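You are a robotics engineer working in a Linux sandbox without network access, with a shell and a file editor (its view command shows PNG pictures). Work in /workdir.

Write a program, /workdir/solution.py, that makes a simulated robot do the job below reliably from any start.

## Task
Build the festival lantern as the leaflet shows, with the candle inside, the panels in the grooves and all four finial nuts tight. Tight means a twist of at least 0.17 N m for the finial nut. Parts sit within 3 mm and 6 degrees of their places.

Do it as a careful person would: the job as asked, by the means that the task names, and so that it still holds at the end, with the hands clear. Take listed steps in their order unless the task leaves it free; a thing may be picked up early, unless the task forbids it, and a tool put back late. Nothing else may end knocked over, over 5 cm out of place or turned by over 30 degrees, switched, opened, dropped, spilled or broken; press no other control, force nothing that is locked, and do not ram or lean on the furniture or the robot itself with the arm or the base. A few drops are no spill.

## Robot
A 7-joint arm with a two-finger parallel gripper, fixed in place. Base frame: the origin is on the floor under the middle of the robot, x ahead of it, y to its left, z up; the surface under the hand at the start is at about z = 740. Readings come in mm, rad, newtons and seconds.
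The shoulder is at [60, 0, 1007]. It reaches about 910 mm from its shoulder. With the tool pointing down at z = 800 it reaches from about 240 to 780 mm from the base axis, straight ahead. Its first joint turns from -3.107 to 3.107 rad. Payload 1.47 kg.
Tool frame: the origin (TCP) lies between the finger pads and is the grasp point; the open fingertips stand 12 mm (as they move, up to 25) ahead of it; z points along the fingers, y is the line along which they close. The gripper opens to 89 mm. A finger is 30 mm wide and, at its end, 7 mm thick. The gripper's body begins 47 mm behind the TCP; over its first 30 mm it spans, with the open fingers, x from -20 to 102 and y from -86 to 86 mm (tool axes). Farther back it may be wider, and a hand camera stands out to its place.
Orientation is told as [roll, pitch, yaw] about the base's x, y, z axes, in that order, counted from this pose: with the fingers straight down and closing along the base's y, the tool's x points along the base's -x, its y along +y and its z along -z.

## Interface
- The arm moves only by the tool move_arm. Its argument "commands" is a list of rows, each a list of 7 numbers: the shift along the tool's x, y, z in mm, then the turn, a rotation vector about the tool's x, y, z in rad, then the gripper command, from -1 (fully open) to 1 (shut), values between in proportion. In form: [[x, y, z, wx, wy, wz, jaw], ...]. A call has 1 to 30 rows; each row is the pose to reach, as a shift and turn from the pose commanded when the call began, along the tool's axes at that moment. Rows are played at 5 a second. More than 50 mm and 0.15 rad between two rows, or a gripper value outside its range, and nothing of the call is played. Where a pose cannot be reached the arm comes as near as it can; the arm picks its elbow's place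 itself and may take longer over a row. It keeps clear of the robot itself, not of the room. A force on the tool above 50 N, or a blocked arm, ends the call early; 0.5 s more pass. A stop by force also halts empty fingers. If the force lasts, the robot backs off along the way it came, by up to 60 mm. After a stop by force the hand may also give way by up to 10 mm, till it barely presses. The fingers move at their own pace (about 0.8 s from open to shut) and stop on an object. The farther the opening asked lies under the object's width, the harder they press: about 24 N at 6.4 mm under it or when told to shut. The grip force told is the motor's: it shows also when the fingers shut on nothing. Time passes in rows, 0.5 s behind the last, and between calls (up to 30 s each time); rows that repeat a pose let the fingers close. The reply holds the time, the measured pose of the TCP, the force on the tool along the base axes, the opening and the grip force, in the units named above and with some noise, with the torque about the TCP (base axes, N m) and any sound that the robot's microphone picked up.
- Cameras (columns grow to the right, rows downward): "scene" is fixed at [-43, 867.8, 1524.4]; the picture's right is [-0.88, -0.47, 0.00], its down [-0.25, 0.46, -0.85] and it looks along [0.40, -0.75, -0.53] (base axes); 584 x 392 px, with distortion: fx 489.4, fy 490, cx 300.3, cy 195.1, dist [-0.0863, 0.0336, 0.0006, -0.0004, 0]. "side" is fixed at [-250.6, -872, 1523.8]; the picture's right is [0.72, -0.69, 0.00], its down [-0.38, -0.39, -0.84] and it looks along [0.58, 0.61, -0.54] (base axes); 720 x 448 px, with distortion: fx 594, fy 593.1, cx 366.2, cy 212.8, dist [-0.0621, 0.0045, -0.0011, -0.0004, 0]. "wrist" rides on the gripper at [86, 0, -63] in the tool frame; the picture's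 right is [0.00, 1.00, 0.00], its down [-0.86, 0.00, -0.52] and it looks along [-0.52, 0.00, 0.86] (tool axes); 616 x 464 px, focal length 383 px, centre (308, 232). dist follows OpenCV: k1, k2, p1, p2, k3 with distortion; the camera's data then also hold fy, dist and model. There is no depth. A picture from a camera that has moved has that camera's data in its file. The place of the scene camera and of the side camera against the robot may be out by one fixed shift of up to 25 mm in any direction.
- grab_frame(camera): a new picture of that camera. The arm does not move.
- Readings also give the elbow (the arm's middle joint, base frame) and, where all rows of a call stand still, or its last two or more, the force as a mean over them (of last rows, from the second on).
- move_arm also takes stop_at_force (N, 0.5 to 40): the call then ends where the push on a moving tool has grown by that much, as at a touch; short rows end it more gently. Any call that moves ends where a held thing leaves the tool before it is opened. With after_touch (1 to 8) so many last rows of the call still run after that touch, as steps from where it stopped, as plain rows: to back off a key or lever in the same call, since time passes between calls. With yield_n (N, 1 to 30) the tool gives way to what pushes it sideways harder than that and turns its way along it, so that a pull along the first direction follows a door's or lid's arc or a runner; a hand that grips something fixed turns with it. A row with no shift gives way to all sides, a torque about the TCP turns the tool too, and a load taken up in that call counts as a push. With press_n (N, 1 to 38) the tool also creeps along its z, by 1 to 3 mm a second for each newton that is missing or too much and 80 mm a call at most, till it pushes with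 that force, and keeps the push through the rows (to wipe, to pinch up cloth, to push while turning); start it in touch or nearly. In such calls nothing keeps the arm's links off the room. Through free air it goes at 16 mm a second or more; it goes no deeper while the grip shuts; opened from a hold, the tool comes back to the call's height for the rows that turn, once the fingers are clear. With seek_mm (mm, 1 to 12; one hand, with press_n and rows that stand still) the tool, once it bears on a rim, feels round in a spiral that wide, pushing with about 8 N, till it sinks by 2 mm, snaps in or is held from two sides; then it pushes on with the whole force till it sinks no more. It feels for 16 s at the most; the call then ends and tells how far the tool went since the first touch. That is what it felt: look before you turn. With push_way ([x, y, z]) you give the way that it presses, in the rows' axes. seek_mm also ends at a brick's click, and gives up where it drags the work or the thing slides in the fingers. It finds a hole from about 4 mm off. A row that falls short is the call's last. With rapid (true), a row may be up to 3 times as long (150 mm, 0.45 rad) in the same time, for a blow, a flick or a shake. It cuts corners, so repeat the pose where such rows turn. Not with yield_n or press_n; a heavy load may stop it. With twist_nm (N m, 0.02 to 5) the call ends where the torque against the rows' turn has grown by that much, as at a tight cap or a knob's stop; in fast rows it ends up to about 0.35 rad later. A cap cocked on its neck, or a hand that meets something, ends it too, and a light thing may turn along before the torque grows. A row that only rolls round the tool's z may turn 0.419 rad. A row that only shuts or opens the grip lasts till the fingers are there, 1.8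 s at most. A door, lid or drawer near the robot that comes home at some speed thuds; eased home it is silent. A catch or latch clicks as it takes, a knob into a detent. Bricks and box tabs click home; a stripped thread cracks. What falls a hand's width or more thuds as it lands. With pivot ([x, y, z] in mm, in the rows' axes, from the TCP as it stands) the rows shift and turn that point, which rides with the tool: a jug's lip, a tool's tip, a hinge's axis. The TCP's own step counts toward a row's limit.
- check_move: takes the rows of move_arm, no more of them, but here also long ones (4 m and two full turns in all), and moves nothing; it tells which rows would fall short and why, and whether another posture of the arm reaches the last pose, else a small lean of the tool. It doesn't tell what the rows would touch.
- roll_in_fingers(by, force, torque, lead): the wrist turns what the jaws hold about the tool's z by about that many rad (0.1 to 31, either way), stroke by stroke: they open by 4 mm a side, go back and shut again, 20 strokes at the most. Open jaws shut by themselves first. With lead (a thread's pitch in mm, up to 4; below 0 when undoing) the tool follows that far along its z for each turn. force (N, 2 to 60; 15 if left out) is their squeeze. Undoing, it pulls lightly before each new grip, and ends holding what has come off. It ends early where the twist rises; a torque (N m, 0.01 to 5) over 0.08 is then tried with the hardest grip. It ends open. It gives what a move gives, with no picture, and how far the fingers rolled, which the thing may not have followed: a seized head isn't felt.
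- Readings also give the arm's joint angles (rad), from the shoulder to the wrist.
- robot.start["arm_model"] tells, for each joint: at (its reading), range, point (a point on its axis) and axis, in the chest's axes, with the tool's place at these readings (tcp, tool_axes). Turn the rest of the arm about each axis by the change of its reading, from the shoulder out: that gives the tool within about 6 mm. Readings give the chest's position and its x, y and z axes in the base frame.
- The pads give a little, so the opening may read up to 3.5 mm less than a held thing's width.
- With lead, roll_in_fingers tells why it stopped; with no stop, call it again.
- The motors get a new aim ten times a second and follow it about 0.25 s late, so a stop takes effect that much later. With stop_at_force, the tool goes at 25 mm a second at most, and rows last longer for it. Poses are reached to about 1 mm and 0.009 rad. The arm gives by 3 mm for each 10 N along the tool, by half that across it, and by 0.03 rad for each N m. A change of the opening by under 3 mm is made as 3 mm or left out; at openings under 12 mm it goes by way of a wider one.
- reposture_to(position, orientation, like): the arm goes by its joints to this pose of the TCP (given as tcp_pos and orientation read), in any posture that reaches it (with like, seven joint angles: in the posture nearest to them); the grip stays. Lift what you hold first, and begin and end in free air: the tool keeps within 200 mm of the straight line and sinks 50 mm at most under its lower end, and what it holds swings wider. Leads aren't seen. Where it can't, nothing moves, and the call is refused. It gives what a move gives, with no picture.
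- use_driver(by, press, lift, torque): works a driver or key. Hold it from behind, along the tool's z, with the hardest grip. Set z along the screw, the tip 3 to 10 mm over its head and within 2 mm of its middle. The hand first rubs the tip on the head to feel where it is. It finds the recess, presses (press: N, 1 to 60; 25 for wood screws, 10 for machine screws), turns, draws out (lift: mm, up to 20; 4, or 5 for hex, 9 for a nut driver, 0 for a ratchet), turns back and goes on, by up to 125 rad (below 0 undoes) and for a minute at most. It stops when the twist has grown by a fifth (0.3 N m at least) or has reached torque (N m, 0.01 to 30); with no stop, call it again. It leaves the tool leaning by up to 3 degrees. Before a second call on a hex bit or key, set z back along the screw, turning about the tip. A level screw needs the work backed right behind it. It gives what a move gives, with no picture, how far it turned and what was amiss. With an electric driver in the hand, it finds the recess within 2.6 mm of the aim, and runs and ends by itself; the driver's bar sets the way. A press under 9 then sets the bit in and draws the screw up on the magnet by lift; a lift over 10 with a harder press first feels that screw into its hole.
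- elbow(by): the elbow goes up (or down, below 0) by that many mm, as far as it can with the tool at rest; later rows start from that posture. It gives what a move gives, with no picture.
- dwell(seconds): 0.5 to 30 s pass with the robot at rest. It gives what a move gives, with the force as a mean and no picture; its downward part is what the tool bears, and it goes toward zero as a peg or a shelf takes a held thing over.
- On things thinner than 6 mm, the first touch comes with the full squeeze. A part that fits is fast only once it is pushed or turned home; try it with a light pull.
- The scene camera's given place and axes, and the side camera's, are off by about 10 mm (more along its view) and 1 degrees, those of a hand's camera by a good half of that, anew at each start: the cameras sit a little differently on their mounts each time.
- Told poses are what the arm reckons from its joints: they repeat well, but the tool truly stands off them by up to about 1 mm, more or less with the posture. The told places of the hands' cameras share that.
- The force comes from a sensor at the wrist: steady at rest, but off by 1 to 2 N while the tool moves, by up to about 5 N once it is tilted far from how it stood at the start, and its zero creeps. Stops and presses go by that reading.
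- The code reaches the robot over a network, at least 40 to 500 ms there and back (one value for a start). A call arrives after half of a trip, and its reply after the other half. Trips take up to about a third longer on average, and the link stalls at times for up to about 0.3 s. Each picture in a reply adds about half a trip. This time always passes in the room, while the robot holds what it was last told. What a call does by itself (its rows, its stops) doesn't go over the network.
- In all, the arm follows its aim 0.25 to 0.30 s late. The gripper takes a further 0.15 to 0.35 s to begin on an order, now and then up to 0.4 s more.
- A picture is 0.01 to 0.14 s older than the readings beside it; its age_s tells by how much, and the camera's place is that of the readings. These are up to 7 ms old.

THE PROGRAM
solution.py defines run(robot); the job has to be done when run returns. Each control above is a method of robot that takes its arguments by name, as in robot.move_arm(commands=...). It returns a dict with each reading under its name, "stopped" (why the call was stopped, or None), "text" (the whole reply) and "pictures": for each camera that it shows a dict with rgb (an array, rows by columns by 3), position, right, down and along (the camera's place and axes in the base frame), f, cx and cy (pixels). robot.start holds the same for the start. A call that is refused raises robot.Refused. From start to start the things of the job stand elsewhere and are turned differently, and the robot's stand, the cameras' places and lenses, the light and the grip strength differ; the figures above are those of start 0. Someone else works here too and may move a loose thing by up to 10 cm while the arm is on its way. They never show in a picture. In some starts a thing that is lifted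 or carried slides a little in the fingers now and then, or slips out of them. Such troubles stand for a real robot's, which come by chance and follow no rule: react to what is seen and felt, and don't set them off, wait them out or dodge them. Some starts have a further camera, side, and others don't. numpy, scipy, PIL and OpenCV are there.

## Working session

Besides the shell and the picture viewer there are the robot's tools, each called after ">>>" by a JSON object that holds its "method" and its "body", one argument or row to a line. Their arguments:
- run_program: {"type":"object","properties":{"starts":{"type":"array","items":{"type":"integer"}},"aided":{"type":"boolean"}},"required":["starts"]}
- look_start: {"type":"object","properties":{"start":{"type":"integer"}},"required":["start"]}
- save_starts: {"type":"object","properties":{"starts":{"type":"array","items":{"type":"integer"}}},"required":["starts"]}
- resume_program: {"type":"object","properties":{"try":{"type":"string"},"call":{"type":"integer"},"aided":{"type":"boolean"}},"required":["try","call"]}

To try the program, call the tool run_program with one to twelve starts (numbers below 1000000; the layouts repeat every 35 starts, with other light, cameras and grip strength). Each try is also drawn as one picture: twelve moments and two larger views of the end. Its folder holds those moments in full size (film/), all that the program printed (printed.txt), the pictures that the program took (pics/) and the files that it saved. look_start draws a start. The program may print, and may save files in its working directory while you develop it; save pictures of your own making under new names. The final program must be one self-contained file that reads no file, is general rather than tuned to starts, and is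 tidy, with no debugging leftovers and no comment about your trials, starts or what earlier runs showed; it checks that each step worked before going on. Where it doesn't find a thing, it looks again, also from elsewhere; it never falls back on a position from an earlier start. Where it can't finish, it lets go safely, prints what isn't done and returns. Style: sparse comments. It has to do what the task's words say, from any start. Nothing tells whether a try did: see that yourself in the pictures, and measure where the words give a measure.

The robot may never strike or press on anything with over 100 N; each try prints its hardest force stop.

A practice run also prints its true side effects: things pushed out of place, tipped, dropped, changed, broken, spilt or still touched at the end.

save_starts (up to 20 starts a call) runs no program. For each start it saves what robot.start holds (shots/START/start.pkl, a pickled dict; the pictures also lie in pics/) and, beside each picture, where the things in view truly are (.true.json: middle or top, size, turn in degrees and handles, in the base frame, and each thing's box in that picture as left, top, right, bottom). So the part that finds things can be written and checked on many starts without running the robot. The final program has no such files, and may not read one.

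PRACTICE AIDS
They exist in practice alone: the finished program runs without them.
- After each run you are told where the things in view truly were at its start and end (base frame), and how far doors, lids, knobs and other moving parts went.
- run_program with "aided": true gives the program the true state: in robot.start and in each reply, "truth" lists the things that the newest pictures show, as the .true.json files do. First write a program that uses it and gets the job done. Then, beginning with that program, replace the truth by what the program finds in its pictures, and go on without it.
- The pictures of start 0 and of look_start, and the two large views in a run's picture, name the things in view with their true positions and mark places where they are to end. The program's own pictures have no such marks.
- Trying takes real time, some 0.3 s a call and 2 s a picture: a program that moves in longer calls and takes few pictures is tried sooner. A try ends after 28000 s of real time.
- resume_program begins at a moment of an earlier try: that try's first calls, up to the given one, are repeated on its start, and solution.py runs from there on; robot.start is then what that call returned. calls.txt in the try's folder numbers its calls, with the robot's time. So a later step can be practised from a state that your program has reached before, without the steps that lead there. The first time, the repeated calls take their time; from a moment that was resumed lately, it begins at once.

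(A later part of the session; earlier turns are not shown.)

```bash
cd /workdir; cat dev/p3.py
```

```text
# ---------------------------------------------------------------- the parts
# A shape is a list of convex bodies with their material; a body without one only hides others.
# Each part's origin is the middle of its underside.

ROD_AT, ROD_TOP = 48.0, 141.0
POST_HALF, POST_HEIGHT = 9.75, 100.0
PANEL_HALF, PANEL_HEIGHT = 41.5, 94.0
BOARD = 12.0
LEAFLET_SLOPE = 0.577
CORNERS = [flat(0, 0, 0, k * QUARTER) @ flat(ROD_AT, ROD_AT, 0) for k in range(4)]


def ring_piece(k):
    a = (k + np.array([0, 0.5, 1])) * np.pi / 8
    return np.array([[r * np.cos(b), r * np.sin(b), z] for b in a for r, z in ((20.1, 26), (20.1, 28.8), (23.9, 28.5))])


RODS = [(apply(C, lathe((2.7, 20), (2.9, ROD_TOP), n=8)), None) for C in CORNERS]
SOCKETS = [(apply(C @ flat(0, 0, 0, k * QUARTER), box(-13.7, 13.7, 10.65, 13.7, 25.8, 26.2)), "trim")
           for C in CORNERS for k in range(4)]
BASE = SOCKETS + [(ring_piece(k), "trim") for k in range(16)] + RODS
PLINTH = np.vstack([box(-w, w, -w, w, z, z) for w, z in ((66.7, 0), (68.7, 7.8), (64.4, 22))])[::2]
CANDLE = [(lathe((19, 0), (19, 46), (17.5, 48)), "cream"), (lathe((4, 48), (4, 68), n=8), None)]
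ROOF_PLATE = [(box(-69, 69, -69, 69, 0, 5.5), "red"), (lathe((12, 20), (12, 55), n=12), None)]
ROOF = ROOF_PLATE + [(apply(C, lathe((3.2, 5.5))), "hole") for C in CORNERS]
POST_TOP = [(lathe((3, POST_HEIGHT)), "hole")]
POST = [(box(-POST_HALF, POST_HALF, -POST_HALF, POST_HALF, 0, POST_HEIGHT), "dark")]
PANEL = [(box(-PANEL_HALF, PANEL_HALF, -1.5, 1.5, 0, PANEL_HEIGHT), "red")]
POST_SEATS = [flat(x, y, BOARD) for x in (-35, 35) for y in (-35, 35)]
PANEL_SEATS = [flat(0, y, BOARD) for y in (-75, -25, 25, 75)]


def slab(hx, hy, T=np.eye(4)):
    return apply(T, box(-hx, hx, -hy, hy, 0, 0))


def leaflet_level(z):
    """The leaflet's white side margins at a height, and the strips beyond them."""
    y = z * LEAFLET_SLOPE
    return ("paper", z, [slab(5, 12, flat(x, y, 0)) for x in (-204, 204)], [slab(8, 12, flat(x, y, 0)) for x in (-222, 222)])


# What each thing looks like from above, and the turn after which it repeats. A layer is a material,
# its height, its outlines and, unless that is all around them, the outlines that are free of it.
PLANS = {
    "base": ([("trim", 27, [c for c, m in BASE if m])], QUARTER),
    "roof": ([("red", 6, [slab(69, 69)])], QUARTER),
    "candle": ([("wax", 48, [lathe((19, 0))])], None),
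    "nut": ([("nut", 14, [lathe((12, 0))])], None),
    "post rack": ([("board", BOARD, [slab(60, 60)])], QUARTER),
    "panel rack": ([("board", BOARD, [slab(50, 95)])], np.pi),
    "nut board": ([("board", BOARD, [slab(25, 100)])], np.pi),
    "leaflet": ([("paper", 8, [slab(210, 5, flat(0, 9, 0))], [slab(210, 8, flat(0, -10, 0))]),
                 ("print", 50, [slab(205, 18, flat(0, 50 * LEAFLET_SLOPE, 0))], [slab(20, 25, flat(x, 30, 0)) for x in (-235, 235)]),
                 leaflet_level(25)], 2 * np.pi),
}


def plan_view(views, material, z, xs, ys, hidden=()):
    """The views' mean of a material on the level z; nan where none of them sees."""
    grid = np.stack([*np.meshgrid(xs, ys), np.full((len(ys), len(xs)), z)], -1)
    total, count = np.zeros(grid.shape[:2], np.float32), np.zeros(grid.shape[:2], np.float32)
    for v in views:
        level = v.levels(material, grid, hidden)
        total += np.nan_to_num(level)
        count += np.isfinite(level)
    return np.where(count > 0, total / np.maximum(count, 1), np.float32(np.nan))


def stencil(layer, yaw, n, res, margin):
    def draw(outlines):
        mask = np.zeros((2 * n + 1, 2 * n + 1), np.uint8)
        for corners in outlines:
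            uv = (apply(flat(0, 0, 0, yaw), corners)[:, :2] / res + n) * 16
            cv2.fillConvexPoly(mask, cv2.convexHull(uv.round().astype(np.int32)), 1, shift=4)
        return mask

    inside = draw(layer[2])
    disc = cv2.getStructuringElement(cv2.MORPH_ELLIPSE, (2 * margin + 1,) * 2)
    around = draw(layer[3]) if len(layer) > 3 else cv2.dilate(inside, disc) - inside
    return (inside / inside.sum() - around / around.sum()).astype(np.float32)


def spot(views, plan, count=1, near=None, within=150, res=3.0, hidden=(), floor=TABLE):
    """The likeliest places of a thing that stands on a level floor, best first, as (score, pose)."""
    layers, period = plan
    if near is None:
        xs, ys = np.arange(-250, 1050, res), np.arange(-900, 1000, res)
    else:
        xs, ys = (np.arange(c - within, c + within, res) for c in near[:2, 3])
    size = max(np.linalg.norm(c[:, :2], axis=1).max() for layer in layers for outlines in layer[2:] for c in outlines)
    margin = max(2, round(8 / res))
    n = int(size / res) + margin + 2
    maps = [np.nan_to_num(plan_view(views, m, floor + z, xs, ys, hidden), nan=0.2) for m, z, *_ in layers]
    yaws = [0.0] if period is None else np.arange(0, period, np.clip(2 * res / size, 0.04, 0.15))
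    best, turn = np.full(maps[0].shape, -1.0), np.zeros(maps[0].shape)
    for yaw in yaws:
        score = sum(cv2.filter2D(m, -1, stencil(layer, yaw, n, res, margin), borderType=cv2.BORDER_REPLICATE)
                    for m, layer in zip(maps, layers)) / len(layers)
        turn[score > best] = yaw
        best = np.maximum(best, score)
    X, Y = np.meshgrid(xs, ys)
    found = []
    for _ in range(count):
        k = np.unravel_index(np.argmax(best), best.shape)
        found.append((best[k], flat(X[k], Y[k], floor, turn[k])))
        best[np.hypot(X - X[k], Y - Y[k]) < min(1.5 * size, 60)] = -1
    return found


def calibrate(eye, views, base):
    """Corrects the camera's place on the hand so that all views agree on the lantern's base."""
    scale = np.array([6, 6, 6, 0.012, 0.012, 0.012, 30, 30, 0.3])
    x = np.r_[eye.fix[:3, 3] / 6, rotvec(eye.fix) / 0.012, np.zeros(4)]

    def unpack(x):
        d = x[:9] * scale
        return pose(d[:3], d[3:6]), nudged(base, (d[6], d[7], 0), (0, 0, d[8]))

    def solve(x, edges, scale):
        def errors(x):
            fix, T = unpack(x)
            return np.concatenate([misfit(v, T, e, v.told @ fix) for v, e in zip(views, edges)]) - x[-1]
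        weight = np.concatenate([e[3] for e in edges])
        x = robust_solve(errors, x, weight, np.ones(10), scale)
        return x, np.mean((np.abs(errors(x)) < 1.2) & (weight > 0.3))

    own = []
    for v in views:
        guess = spot([v], PLANS["base"], near=base, within=110, res=2.0)[0][1]
        T, share, _ = fit([v], BASE, guess, (10, 10, 10, 0.015, 0.015, 0.1), reaches=(5, 4, 2.5))
        own.append(T @ flat(0, 0, 0, -round((yaw_of(T) - yaw_of(base)) / QUARTER) * QUARTER)
                   if share > 0.6 and apart(T, base) < 35 else None)
    views, own = [v for v, T in zip(views, own) if T is not None], [T for T in own if T is not None]
    if len(views) < 3:
        return base, 0.0
    edges = [edge_points(v, BASE, T, (), 2.5) for v, T in zip(views, own)]
    for spread in (30, 5, 1.5):
        x, share = solve(x, edges, spread)
    for _ in range(2):
        eye.fix, T = unpack(x)
        x, share = solve(x, [edge_points(v, BASE, T, (), 2.5) for v in views], 0.6)
    eye.fix, T = unpack(x)
    return T, share


def groove_side(views, post, turns):
    """The post turned so that its grooves lie on its x and y sides, and how clearly they show."""
    def colour(v, T, x, y):
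        X = np.stack(np.meshgrid(x, y, [POST_HEIGHT]), -1).reshape(len(y), -1, 3)
        return v.sample(v.rgb, v.project(apply(T, X)), 0).mean((0, 1)) / v.white

    def notch(v, T):
        inside, *flanks = (colour(v, T, np.linspace(6.9, 8.9, 4), y + np.linspace(-1, 1, 4)) for y in (0, -4, 4))
        return np.sqrt(min(np.linalg.norm(inside - flank) for flank in flanks))

    def side(v, T):
        within, beyond = (np.array([colour(v, T, [x], y + np.linspace(-1, 1, 3)) for y in (-7, 7)]) for x in (9.0, 10.8))
        return np.sqrt(np.linalg.norm(within - beyond, axis=1)).mean()

    scores = []
    for turn in turns:
        sides = [post @ flat(0, 0, 0, turn + k * QUARTER) for k in range(4)]
        notches, outline = (np.mean([[f(v, T) for T in sides] for v in views], 0) for f in (notch, side))
        scores.append((notches[0] + notches[1] - notches[2] - notches[3], outline.sum()))
    best = np.argmax(np.sum(scores, 1))
    return post @ flat(0, 0, 0, turns[best]), scores[best][0]


NUT_MIDDLE = np.array([0, 0, 10.5])
NUT_RIMS = lathe((3.1, 0), (7.4, 0), (7.4, 4), (12, 4), (12, 14.5), (9.1, 14.5), n=28) - NUT_MIDDLE
NUT_DOME = lathe((7, 18.5), (4, 22), (1, 24), n=12) - NUT_MIDDLE
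NUT_PROFILE = np.array([[0, 3.99, 4, 14.5, 14.51, 18.5, 22, 24], [7.4, 7.4, 12, 12, 9.1, 7, 4, 0]]) - [[10.5], [0.4]]
NUT_RESTS = (0.0, 0.733, 1.571, 2.409)
BALL = [(lathe(*[(12.3 * np.sin(a), 12.3 * np.cos(a)) for a in np.linspace(0.2, 2.94, 7)], n=12), "brass")]


def nut_likeness(views, states):
    """How well a nut's rims and outline lie on edges, for rows of its middle's x, y, z, its tilt and that tilt's axis."""
    tilt, axis = states[:, 3:4], states[:, 4]
    R = Rotation.from_rotvec(tilt * np.c_[np.cos(axis), np.sin(axis), 0 * axis]).as_matrix()
    rims, ahead, dome = (X @ R.transpose(0, 2, 1) + states[:, None, :3]
                         for X in (NUT_RIMS, NUT_RIMS + 0.05 * np.cross(UP, NUT_RIMS), NUT_DOME))
    outward = lathe((1, 0), n=36)[:, :2]
    total = 0
    for v in views:
        def step(name, uv, d):
            return v.sample(v.map(name), uv - d, 0) - v.sample(v.map(name), uv + d, 0)

        sight = (v.pose[:3, 3] - states[:, :3])[:, None] @ R - NUT_RIMS
        sight /= np.linalg.norm(sight, axis=2, keepdims=True)
        Y = NUT_RIMS[:, None] + sight[:, :, None] * np.array([1, 2, 3.5, 5, 7, 10, 13])[:, None]
        seen = ~(np.hypot(Y[..., 0], Y[..., 1]) < np.interp(Y[..., 2], *NUT_PROFILE, left=0)).any(2)
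        uv = v.project(rims)
        along = v.project(ahead) - uv
        length = np.linalg.norm(along, axis=2)
        along *= 1.2 / length[..., None]
        across = along[..., ::-1] * [1, -1]
        seen &= np.minimum(*(v.sample(v.map("brass"), uv + k * across, 0) for k in (-1.5, 1.5))) > 0.45
        edge = np.tanh(np.maximum(np.abs(step("shade", uv, across)) - np.abs(step("shade", uv, along)), 0) / 0.12)
        total += ((edge - 0.4) * seen * length).sum(1) * np.linalg.norm(v.pose[:3, 3] - states[0, :3]) / v.f
        dark = np.clip((0.4 - v.sample(v.map("gold"), uv[:, None, :28].mean(2), 1)[:, 0]) / 0.15, -1, 1)
        total += 4 * dark * (sight[:, 0, 2] < -0.25)
        uv = np.concatenate([uv, v.project(dome)], 1)
        rim = np.take_along_axis(uv, np.argmax(uv @ outward.T, 1)[..., None], 1)
        total += 18 * np.tanh(step("brass", rim, 1.2 * outward) / 0.5).mean(1)
    return total / len(views)


def nut_pose(views, guess):
    """A nut's pose, upright or in one of the ways it rests when tipped over, and how well it fits."""
    leeway = (15, 15, 15, 0, 0, 0)
    fits = [fit(views, BALL, pose(guess[:3, 3] + z * UP), leeway, reaches=(14, 8, 5, 5)) for z in (11, 11 + BOARD)]
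    middle = max(fits, key=lambda f: f[1])[0][:3, 3]
    steps = np.vstack([np.zeros(5), np.eye(5), -np.eye(5)]) * [1, 1, 1, 0, 0.15]
    best = []
    for tilt in NUT_RESTS:
        states = np.array([[*middle, tilt, a] for a in (np.arange(24) * np.pi / 12 if tilt else [0])])
        for size, keep in ((1.2, 24), (1, 10), (1, 5), (0.7, 4), (0.7, 3), (0.5, 2), (0.5, 2), (0.3, 1), (0.3, 1)):
            tries = states[:keep, None] + size * steps
            scores = nut_likeness(views, tries.reshape(-1, 5)).reshape(len(tries), -1)
            order = np.argsort(-scores.max(1))
            states = tries[order, scores.argmax(1)[order]]
        best.append((scores.max(), states[0]))
    score, (x, y, z, tilt, axis) = max(best, key=lambda b: b[0])
    return flat(x, y, z, axis) @ pose(w=(tilt, 0, 0)) @ pose(-NUT_MIDDLE), score


def border(u, v, n):
    """Points round a rectangle with the half sides u and v, n to a side."""
    t = np.linspace(-1, 1, n, endpoint=False)[:, None]
    return np.vstack([side * (a + t * b) for side in (1, -1) for a, b in ((np.array(u), v), (np.array(v), np.negative(u)))])


SHAPES = {"base": BASE, "candle": CANDLE, "post": POST, "panel": PANEL, "roof": ROOF}
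# Points of each part that show a material from whatever side it is seen.
PROBES = {
    "candle": {"wax": lathe((3, 10), (3, 24), (3, 38), n=6), "ivory": lathe((18, 1), (18, 45), n=12), "brass": lathe((0.5, 58), n=4)},
    "post": {"brown": np.vstack([box(-9, 9, -9, 9, z, 100 - z) for z in (1, 15, 29, 43)])},
    "panel": {"scarlet": border((40, 0, 0), (0, 0, 45.5), 8) + (0, 0, PANEL_HEIGHT / 2)},
    "roof": {"scarlet": border((67.5, 0, 0), (0, 67.5, 0), 7) + (0, 0, 3), "brown": lathe((6, 48), n=6)},
}
UNSURE = 0.4


class Search:
    """Finds a part in any pose by where the views show its colours.

    The bodies `alike` have these colours too; the bodies `around` may hide it.
    """

    def __init__(self, kind, views, alike, around):
        self.kind, self.views, self.alike = kind, views, alike
        self.corners = SHAPES[kind][0][0]
        self.middle = (self.corners.min(0) + self.corners.max(0)) / 2
        self.maps = []
        for v in views:
            least, telling = np.float32(UNSURE) * v.covered(around), 1 - v.covered(alike)
            self.maps.append({m: (np.clip(v.map(m), least, 1) - np.float32(UNSURE)) * telling for m in PROBES[kind]})

    def scores(self, R, middles):
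        total, seen = 0, 0
        for material, X in PROBES[self.kind].items():
            X = (X - self.middle) @ R.transpose(0, 2, 1) + middles[:, None]
            levels = np.hstack([v.sample(maps[material], v.project(X)) for v, maps in zip(self.views, self.maps)])
            total, seen = total + np.nansum(levels, 1), seen + np.isfinite(levels).sum(1) + X.shape[1] / 2
        return total / seen / (1 - UNSURE)

    def score(self, T):
        return self.scores(T[None, :3, :3], apply(T, self.middle)[None])[0]

    def find(self, allowed):
        """The part's pose, with its middle at an `allowed` place, or None."""
        rng, seeds = np.random.default_rng(0), [np.zeros((0, 3))]
        for v, maps in zip(self.views, self.maps):
            uv = np.argwhere(next(iter(maps.values())) > 0.3)[:, ::-1]
            if len(uv):
                seeds.append(v.on_level(rng.choice(uv, 1500), TABLE + 10 + 130 * rng.random((1500, 1)) ** 4))
        seeds = np.vstack(seeds)
        seeds = seeds[allowed(seeds)]
        best, most = None, 0
        for rest in {"roof": [0], "panel": [QUARTER]}.get(self.kind, [0, QUARTER]) + [None] if len(seeds) else []:
            rough = self.climb(rng, rng.choice(seeds, 4000), rest, allowed)
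            T, share, _ = fit(self.views, SHAPES[self.kind], rough, ANYHOW if rest is None else ON_TABLE, self.alike, (5, 4, 2.5))
            T = T if share > 0.3 else rough
            merit = self.score(T) + share / 2 + (0 if rest is None else 0.06)
            if self.score(T) > 0.15 and merit > max(most, 0.45):
                best, most = T, merit
        return best

    def climb(self, rng, seeds, rest, allowed):
        """Improves many random poses round the seeds step by step. Given a rest, they lie on the table at that tilt."""
        free = np.array([1, 1, 1] if rest is None else [0, 0, 1])
        turns = Rotation.from_rotvec(rng.uniform(-np.pi, np.pi, (len(seeds), 3)) * free)
        R = (turns * Rotation.from_rotvec((rest or 0, 0, 0))).as_matrix()
        inside = (rng.choice(self.corners, len(R)) - self.middle) * rng.random((len(R), 1))
        R, middles = R[:, None], (seeds - np.einsum("nij,nj->ni", R, inside))[:, None]
        for size, keep in zip(np.geomspace(14, 0.3, 22), np.geomspace(120, 3, 22).astype(int)):
            lowest_middle = TABLE - (R[:, :, 2] @ (self.corners - self.middle).T).min(2)
            middles[..., 2] = np.maximum(middles[..., 2], lowest_middle) if rest is None else lowest_middle
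            scores = self.scores(R.reshape(-1, 3, 3), middles.reshape(-1, 3)) - ~allowed(middles.reshape(-1, 3))
            scores = scores.reshape(len(R), -1)
            order = np.argsort(-scores.max(1))[:keep]
            R, middles = (a[order, scores.argmax(1)[order]] for a in (R, middles))
            steps = size * rng.normal(size=(keep, 600 // keep + 10, 6))
            steps *= np.linspace(0, 1, steps.shape[1])[:, None]
            turns = Rotation.from_rotvec((steps[..., 3:] * free / 35).reshape(-1, 3)).as_matrix()
            R, middles = turns.reshape(keep, -1, 3, 3) @ R[:, None], middles[:, None] + steps[..., :3]
        return pose(middles[0, 0], Rotation.from_matrix(R[0, 0]).as_rotvec()) @ pose(-self.middle)
```

```bash
cd /workdir; cat dev/p4.py; cat dev/dbg.py; cat dev/x8.py
```

```text
# ---------------------------------------------------------------- the arm

HOME_AXES = np.diag([-1.0, 1.0, -1.0])
CAMERA_AT, CAMERA_LOOKS = np.array([87.0, 0, -63.5]), np.array([-0.517, 0, 0.856])
WIDEST = 88.8
EASY_REACH = 680.0


class Setback(Exception):
    """A step did not work out; the message says how."""


class Lost(Setback):
    """The held part has left the fingers."""


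class Chain:
    """The arm's kinematics, with the elbow kept up."""

    def __init__(self, start):
        model, chest = start["arm_model"], np.array(start["chest position"])
        self.at, self.range = np.array(model["at"]), np.array(model["range"])
        self.points = np.array(model["point"]) + chest
        self.axes = np.array(model["axis"]) / np.linalg.norm(model["axis"], axis=1)[:, None]
        self.tool = pose(model["tcp"] + chest, Rotation.from_matrix(np.array(model["tool_axes"]).T).as_rotvec())

    def forward(self, q):
        T, points, axes = np.eye(4), np.zeros((7, 3)), np.zeros((7, 3))
        for i, R in enumerate(Rotation.from_rotvec(self.axes * (q - self.at)[:, None]).as_matrix()):
            points[i], axes[i] = apply(T, self.points[i]), T[:3, :3] @ self.axes[i]
            T[:3, 3] += T[:3, :3] @ (self.points[i] - R @ self.points[i])
            T[:3, :3] = T[:3, :3] @ R
        return T @ self.tool, points, axes

    def joints(self, T):
        """Joint angles for a tool pose, well inside their ranges, or None."""
        flange = T[:3, 3] - 247 * T[:3, 2]
        if np.linalg.norm(flange - SHOULDER) > 722:
            return None
        az = azimuth(flange)
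        q, free = np.array([az, 0, 0, 1.8, 0, 1.3, wrap(az - yaw_of(T))]), [0, 1, 3, 4, 5, 6]
        for _ in range(25):
            now, points, axes = self.forward(q)
            e = np.r_[T[:3, 3] - now[:3, 3], 300 * cv2.Rodrigues(T[:3, :3] @ now[:3, :3].T)[0][:, 0]]
            if np.abs(e).max() < 0.2:
                q[6] = wrap(q[6])
                inside = np.all(q > self.range[:, 0] + 0.12) and np.all(q < self.range[:, 1] - 0.12)
                return q if inside and q[3] > 0.68 and abs(q[4]) < 1.6 and q[5] > 0.12 else None
            J = np.vstack([np.cross(axes, now[:3, 3] - points).T, 300 * axes.T])[:, free]
            step = np.linalg.solve(J.T @ J + 25 * np.eye(6), J.T @ e)
            q[free] += step * min(1, 0.5 / np.abs(step).max())
        return None


def hand_boxes(gap):
    """The hand as boxes in the tool frame, mirrored in y: rows of x0, x1, y0, y1, z0, z1."""
    y, tip = gap / 2, fingertip(gap)
    return np.array([[-15, 15, y, y + 7, tip - 16, tip], [-15, 15, y, y + 13, tip - 45, tip - 16],
                     [-17, 17, y, y + 24, -60, tip - 42], [-12, 12, 0, 60 + 0.3 * gap, -105, -47],
                     [-28, 28, 0, 54, -110, -47], [-40, 40, 0, 54, -300, -110], [-60, -35, 0, 22, -155, -98],
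                     [68, 106, 0, 18, -85, -46], [35, 80, 0, 8, -125, -70]], float)


def distance_to_boxes(points, boxes):
    if not len(points):
        return np.inf
    P = np.c_[points[:, 0], np.abs(points[:, 1]), points[:, 2]][:, None]
    out = np.maximum(boxes[:, 0::2] - P, P - boxes[:, 1::2])
    return np.where(out.max(2) > 0, np.linalg.norm(np.maximum(out, 0), axis=2), out.max(2)).min()


def between(A, B, t):
    return A @ pose(t * (inv(A) @ B)[:3, 3], t * rotvec(inv(A) @ B))


def stepped(A, B, step):
    D = inv(A) @ B
    n = int(max(np.linalg.norm(D[:3, 3]) / step, np.linalg.norm(rotvec(D)) / 0.12) - 1e-6) + 1
    return [between(A, B, k / n) for k in range(1, n + 1)]


def mismatch(A, B):
    D = inv(A) @ B
    return np.linalg.norm(np.r_[D[:3, 3], 100 * rotvec(D)])


class Arm:
    """The robot's controls. T is the measured tool pose, aim the commanded one."""

    def __init__(self, robot):
        self.robot, self.chain, self.jaw = robot, Chain(robot.start), -1.0
        self.read(robot.start)
        self.aim = self.T

    def read(self, reply):
        self.reply = reply
        self.T = np.eye(4)
        self.T[:3, :3] = Rotation.from_euler("xyz", reply["orientation"]).as_matrix() @ HOME_AXES
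        self.T[:3, 3] = reply["tcp_pos"]
        self.q, self.gap = np.array(reply["joint angles"]), reply["finger_gap"]
        self.force = np.array(reply["wrist_force"])
        return reply["stopped"]

    @property
    def p(self):
        return self.T[:3, 3]

    def play(self, path, **options):
        """Moves through a list of poses. Gives the reason if it was stopped."""
        steps = [inv(self.aim) @ T for T in path]
        rows = [[*map(float, D[:3, 3]), *map(float, rotvec(D)), self.jaw] for D in steps]
        stopped = self.read(self.robot.move_arm(commands=rows, **options))
        if stopped:
            way = [between(A, B, t) for A, B in zip([self.aim] + path, path) for t in np.linspace(0, 1, 9)]
            near = min(way, key=lambda T: mismatch(T, self.T))
            self.aim = near if mismatch(near, self.T) < 1.5 else self.T
        else:
            self.aim = path[-1]
        return stopped

    def follow(self, path, step=45.0, rest=0, **options):
        """Straight from pose to pose, at most `step` mm a row, then `rest` still rows."""
        rows = [T for A, B in zip([self.aim] + path, path) for T in stepped(A, B, step)] + path[-1:] * rest
        for k in range(0, len(rows), 30):
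            stopped = self.play(rows[k:k + 30], **options)
            if stopped:
                return stopped

    def swing(self, T):
        angles = Rotation.from_matrix(T[:3, :3] @ HOME_AXES).as_euler("xyz")
        stopped = self.read(self.robot.reposture_to(position=T[:3, 3].tolist(), orientation=angles.tolist(),
                                                    like=self.chain.joints(T).tolist()))
        self.aim = self.T if stopped else T
        return stopped

    def open(self, gap):
        jaw = float(np.clip(1 - 2 * gap / WIDEST, -1, 1))
        if jaw != self.jaw:
            self.jaw = jaw
            self.play([self.aim] * 2)

    def roll(self, angle, **options):
        """Turns what is between the fingers, then unwinds the wrist. Gives the reason if it ended early."""
        wrist = self.q[6]
        stopped = self.read(self.robot.roll_in_fingers(by=angle, **options))
        self.aim, self.jaw = self.T, 1 - 2 * self.gap / WIDEST
        self.follow([self.aim @ flat(0, 0, 0, t * (wrist - self.q[6])) for t in (1 / 3, 2 / 3, 1)])
        return stopped
import pickle, os, time as _time, traceback
np.set_printoptions(precision=1,suppress=True,linewidth=170)
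_LOG=open('log.txt','w'); _SH=[]; _J=[None]; _N=[0]; _ST={}
START=int(os.getcwd().split('start')[-1])
DROPS={}; STOP={}; NOSCREW=False; RESUME=None
def L(*a):
    J=_J[0]; print(f"[{J.arm.reply['time_s']:.0f}s c{_N[0]}]",*a,file=_LOG,flush=True)
def ps(T): return f"({T[0,3]:.1f},{T[1,3]:.1f},{T[2,3]:.1f} y{np.degrees(yaw_of(T)):.1f} t{np.degrees(tilt_of(T)):.0f})" if T is not None else None
class _Counted:
    def __init__(s,r): s.r=r
    def __getattr__(s,n):
        f=getattr(s.r,n)
        if n in('start','Refused'): return f
        def g(**k): _N[0]+=1; return f(**k)
        return g
def _wrap(cls,name,before=None,after=None):
    f=getattr(cls,name)
    def g(self,*a,**k):
        if before: before(self,*a,**k)
        try: r=f(self,*a,**k)
        except Setback as e:
            if not getattr(e,'seen',0): e.seen=1; L('!! SETBACK in',name,str(e)[:110],ps(_J[0].arm.T),'gap',_J[0].arm.gap); _save()
            raise
        if after: after(self,r,*a,**k)
        return r
    setattr(cls,name,g)
def _save():
    J=_J[0]; pickle.dump(dict(shots=_SH,fix=J.eye.fix if J.eye else None,grey=J.eye.grey if J.eye else None),open('shots.pkl','wb')); pickle.dump(_ST,open('states.pkl','wb'))
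def _state(J):
    W=J.world; g=J.grip
    return dict(base=None if W.base is None else W.base.T.copy(),fitted={k:list(v) for k,v in W.fitted.items()},loose=[(t.kind,t.T.copy(),t.astray) for t in W.loose],ground=W.ground,
                grip=g and (g.kind,g.tool,g.width),lost_at=J.lost_at,bias=J.bias,tight=set(J.tight),misses=J.misses,rounds=J.rounds,aim=J.arm.aim,jaw=J.arm.jaw,eye=J.eye and (J.eye.fix,J.eye.grey))
def _load(J,S):
    W=J.world; W.base=Thing('base',S['base']); W.fitted=S['fitted']; W.loose=[Thing(*t) for t in S['loose']]; W.ground=S['ground']
    J.grip=S['grip'] and Grip(*S['grip']); J.lost_at,J.bias,J.tight,J.misses,J.rounds=[S[k] for k in('lost_at','bias','tight','misses','rounds')]
    J.arm.aim,J.arm.jaw=S['aim'],S['jaw']; J.eye=Eye.__new__(Eye); J.eye.fix,J.eye.grey=S['eye']
def _mark(J,*a):
    _ST[_N[0]]=dict(_state(J),what=traceback.extract_stack()[-3].line)
def _snap(J,T=None):
    if T is not None: J.travel(T)
    hand=[apply(J.arm.T,X) for X in fingers(J.arm.gap)]+(J.grip.part(J.arm.T).bodies if J.grip else [])
    r=J.robot.grab_frame(camera='wrist'); p=r['pictures']['wrist']
    q={k:v for k,v in p.items() if k!='rgb'}; q['png']=cv2.imencode('.png',p['rgb'])[1]
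    who=[f.name for f in traceback.extract_stack() if f.name in('survey','find_base','examine','take','lantern_stands','measure_lantern')][-1:]
    _SH.append(dict(q,hand=hand,tool=J.arm.T.copy(),gap=J.arm.gap,name=who[0] if who else '?',state=_state(J),truth=r.get('truth'),t=J.arm.reply['time_s']))
    return p,hand
Job.snap=_snap
def _true(kind,p):
    tr=[q for s in _SH[-3:] for q in (s['truth'] or []) if kind in q['name'] and 'holder' not in q['name']]
    if not tr: return ''
    q=min(tr,key=lambda q:np.linalg.norm(np.array(q['centre'])-p)); return f"TRUE {q['centre']} y{q['yaw']} t{q['tilt']}"
def _init(s,r,*a):
    _J[0]=s
_wrap(Job,'__init__',after=_init)
_wrap(Job,'survey',before=_mark,after=lambda s,r:L('survey',len(_SH),'base',ps(s.world.base.T),' '.join(f"{t.kind}{'*'*t.astray}({t.T[0,3]:.0f},{t.T[1,3]:.0f})" for t in s.world.loose)))
_wrap(Job,'find_base',after=lambda s,r,v:L('calibrated',s.eye.fix[:3,3],np.degrees(rotvec(s.eye.fix))))
_wrap(Job,'examine',after=lambda s,r,p:L('examine',len(_SH),p.kind,ps(p.T),p.middle,_true(p.kind,p.middle)))
_wrap(Job,'take',after=lambda s,r,p,P,**k:L('take',p.kind,ps(P.take),'leave',ps(P.leave),f'early {P.early:.0f} gap',s.arm.gap,'grip',s.arm.reply['finger_force']))
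_wrap(World,'fit_lantern',after=lambda s,r,v,T,*a:L('  lantern',len(_SH),ps(r[0]),f'd{s.lantern_shift(r[0]):.1f} share {r[1]:.2f}/{r[2]}'))
_wrap(World,'locate',after=lambda s,r,k,*a:L('  locate',len(_SH),k,ps(r),'' if r is None else Thing(k,r).middle,'' if r is None else _true(k,Thing(k,r).middle)))
_wrap(Job,'lower',after=lambda s,r,T,m,d:L('  lower',r,f'high {s.arm.p[2]-T[2,3]:.1f}',s.arm.p,s.arm.force,'gap',s.arm.gap))
_wrap(Job,'feel_in',after=lambda s,r,P:L('in',f'{r:.1f}','bias',s.bias))
_wrap(Job,'excess',after=lambda s,r,*a:L('excess',f'{r:.1f}'))
_wrap(Job,'set_down',after=lambda s,r,p:L('set down',ps(r.T)))
def _drop(J):
    kind=J.grip.kind; key=(kind,len(J.world.fitted[kind]))
    f=DROPS.get(START,{}).pop(key,None)
    if f is None: return
    A=J.arm; over=J.choose_seat()[2]
    if f>=1: J.travel(over)
    else:
        up,down=J.world.route(A.aim,A.q,over,(A.gap,A.gap),J.grip); A.follow(up,step=30)
        if f>0: A.swing(between(A.aim,down[0],f) if A.chain.joints(between(A.aim,down[0],f)) is not None else A.chain.forward(A.q+f*(A.chain.joints(down[0])-A.q))[0])
    L('DROP',key,f,J.grip.part(A.T).middle); A.open(J.grip.open); A.open(0)
_wrap(Job,'install',before=_drop)
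class _Stop(BaseException): pass
def _adv(J):
    if J.progress()>=STOP.get(START,99): raise _Stop
    _mark(J)
_wrap(Job,'advance',before=_adv)
for _n in('travel','tighten','fetch','measure_lantern','put_aside','bring_base_near'): _wrap(Job,_n)
_tighten=Job.tighten
Job.tighten=lambda s,seat: s.tight.add(seat) if NOSCREW else _tighten(s,seat)
_wrap(World,'measure',after=lambda s,r,p,v,**k:(k or r is None) and L('  recheck' if k else '  measure',len(_SH),ps(r),None if r is None else round(apart(r,p.T),1)))
_read=Arm.read
def _rd(s,reply):
    if _J[0] and 'fingers rolled' in reply: s.reply=reply; L('roll',reply['fingers rolled'],reply['tcp_pos'],reply['stopped'],reply.get('sound'))
    return _read(s,reply)
Arm.read=_rd
def _play(s,r,path,**k):
    if r and 'force on the tool' not in r: L('stop:',r[:100])
    if s.reply.get('sound'): L('sound',s.reply['sound'])
_wrap(Arm,'play',after=_play)
_wrap(Arm,'swing',after=lambda s,r,T:(r or s.reply.get('sound')) and L('swing:',r,s.reply.get('sound')))
_run=run
def _resumed(robot):
    folder,call=RESUME; S=pickle.load(open(f'/workdir/runs/{folder}/states.pkl','rb'))[call]
    s0=pickle.load(open(f'/workdir/shots/{START%35}/start.pkl','rb')); _N[0]=call
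    if 'tcp_pos' not in robot.start: robot.start.update(robot.dwell(seconds=0.5))
    for k in ('arm_model','chest position'): robot.start.setdefault(k,s0[k])
    J=Job(robot); _load(J,S)
    climb,survey=J.world.climb,J.survey
    def once(*a): J.world.climb=climb
    J.world.climb=once
    if 'survey' not in S['what']:
        def skip(): J.survey=survey; del J.put_aside
        J.survey=skip; J.put_aside=lambda:None
    J.build(); J.step_back(); print(J.undone())
def run(robot):
    t0=_time.time(); robot=_Counted(robot)
    try: (_resumed if RESUME else _run)(robot)
    except _Stop: _J[0].step_back()
    except Exception: print(traceback.format_exc()[-600:]); L(traceback.format_exc())
    _save(); J=_J[0]
    print('END',{k:len(v) for k,v in J.world.fitted.items()},'tight',len(J.tight),f"{J.arm.reply['time_s']:.0f}s real {_time.time()-t0:.0f}s cpu {_time.process_time():.0f}")
def _panel_test(J):
    W,A=J.world,J.arm
    A.follow(W.climb(A.aim,TABLE+380)); J.survey()
    J.wanted=lambda:'panel'
    for n in range(2):
        J.fetch('panel')
        spots=W.table_places('panel',0); J.travel(lifted(spots[0]@J.grip.tool,130))
        A.open(30); A.open(0)
        try: J.check_hold()
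        except Lost: pass
        J.survey()
        J.fetch('panel')
        place=W.table_places('panel',0); P=W.best_place(W.cloud(),J.grip,None,[lifted(p,100) for p in place],0)[1]
        J.travel(P.leave); J.look(); part=J.grip.part(A.T); L('HELD',ps(part.T),part.middle,_true('panel',part.middle),A.gap)
        J.put_aside(); W.loose=[t for t in W.loose if not(t.kind=='panel' and not t.upright)]+[Thing('roof',t.T) for t in []]
        break
def run(robot):
    robot=_Counted(robot); J=Job(robot)
    try: _panel_test(J)
    except Exception: print(traceback.format_exc()[-600:]); L(traceback.format_exc())
    _save()
```

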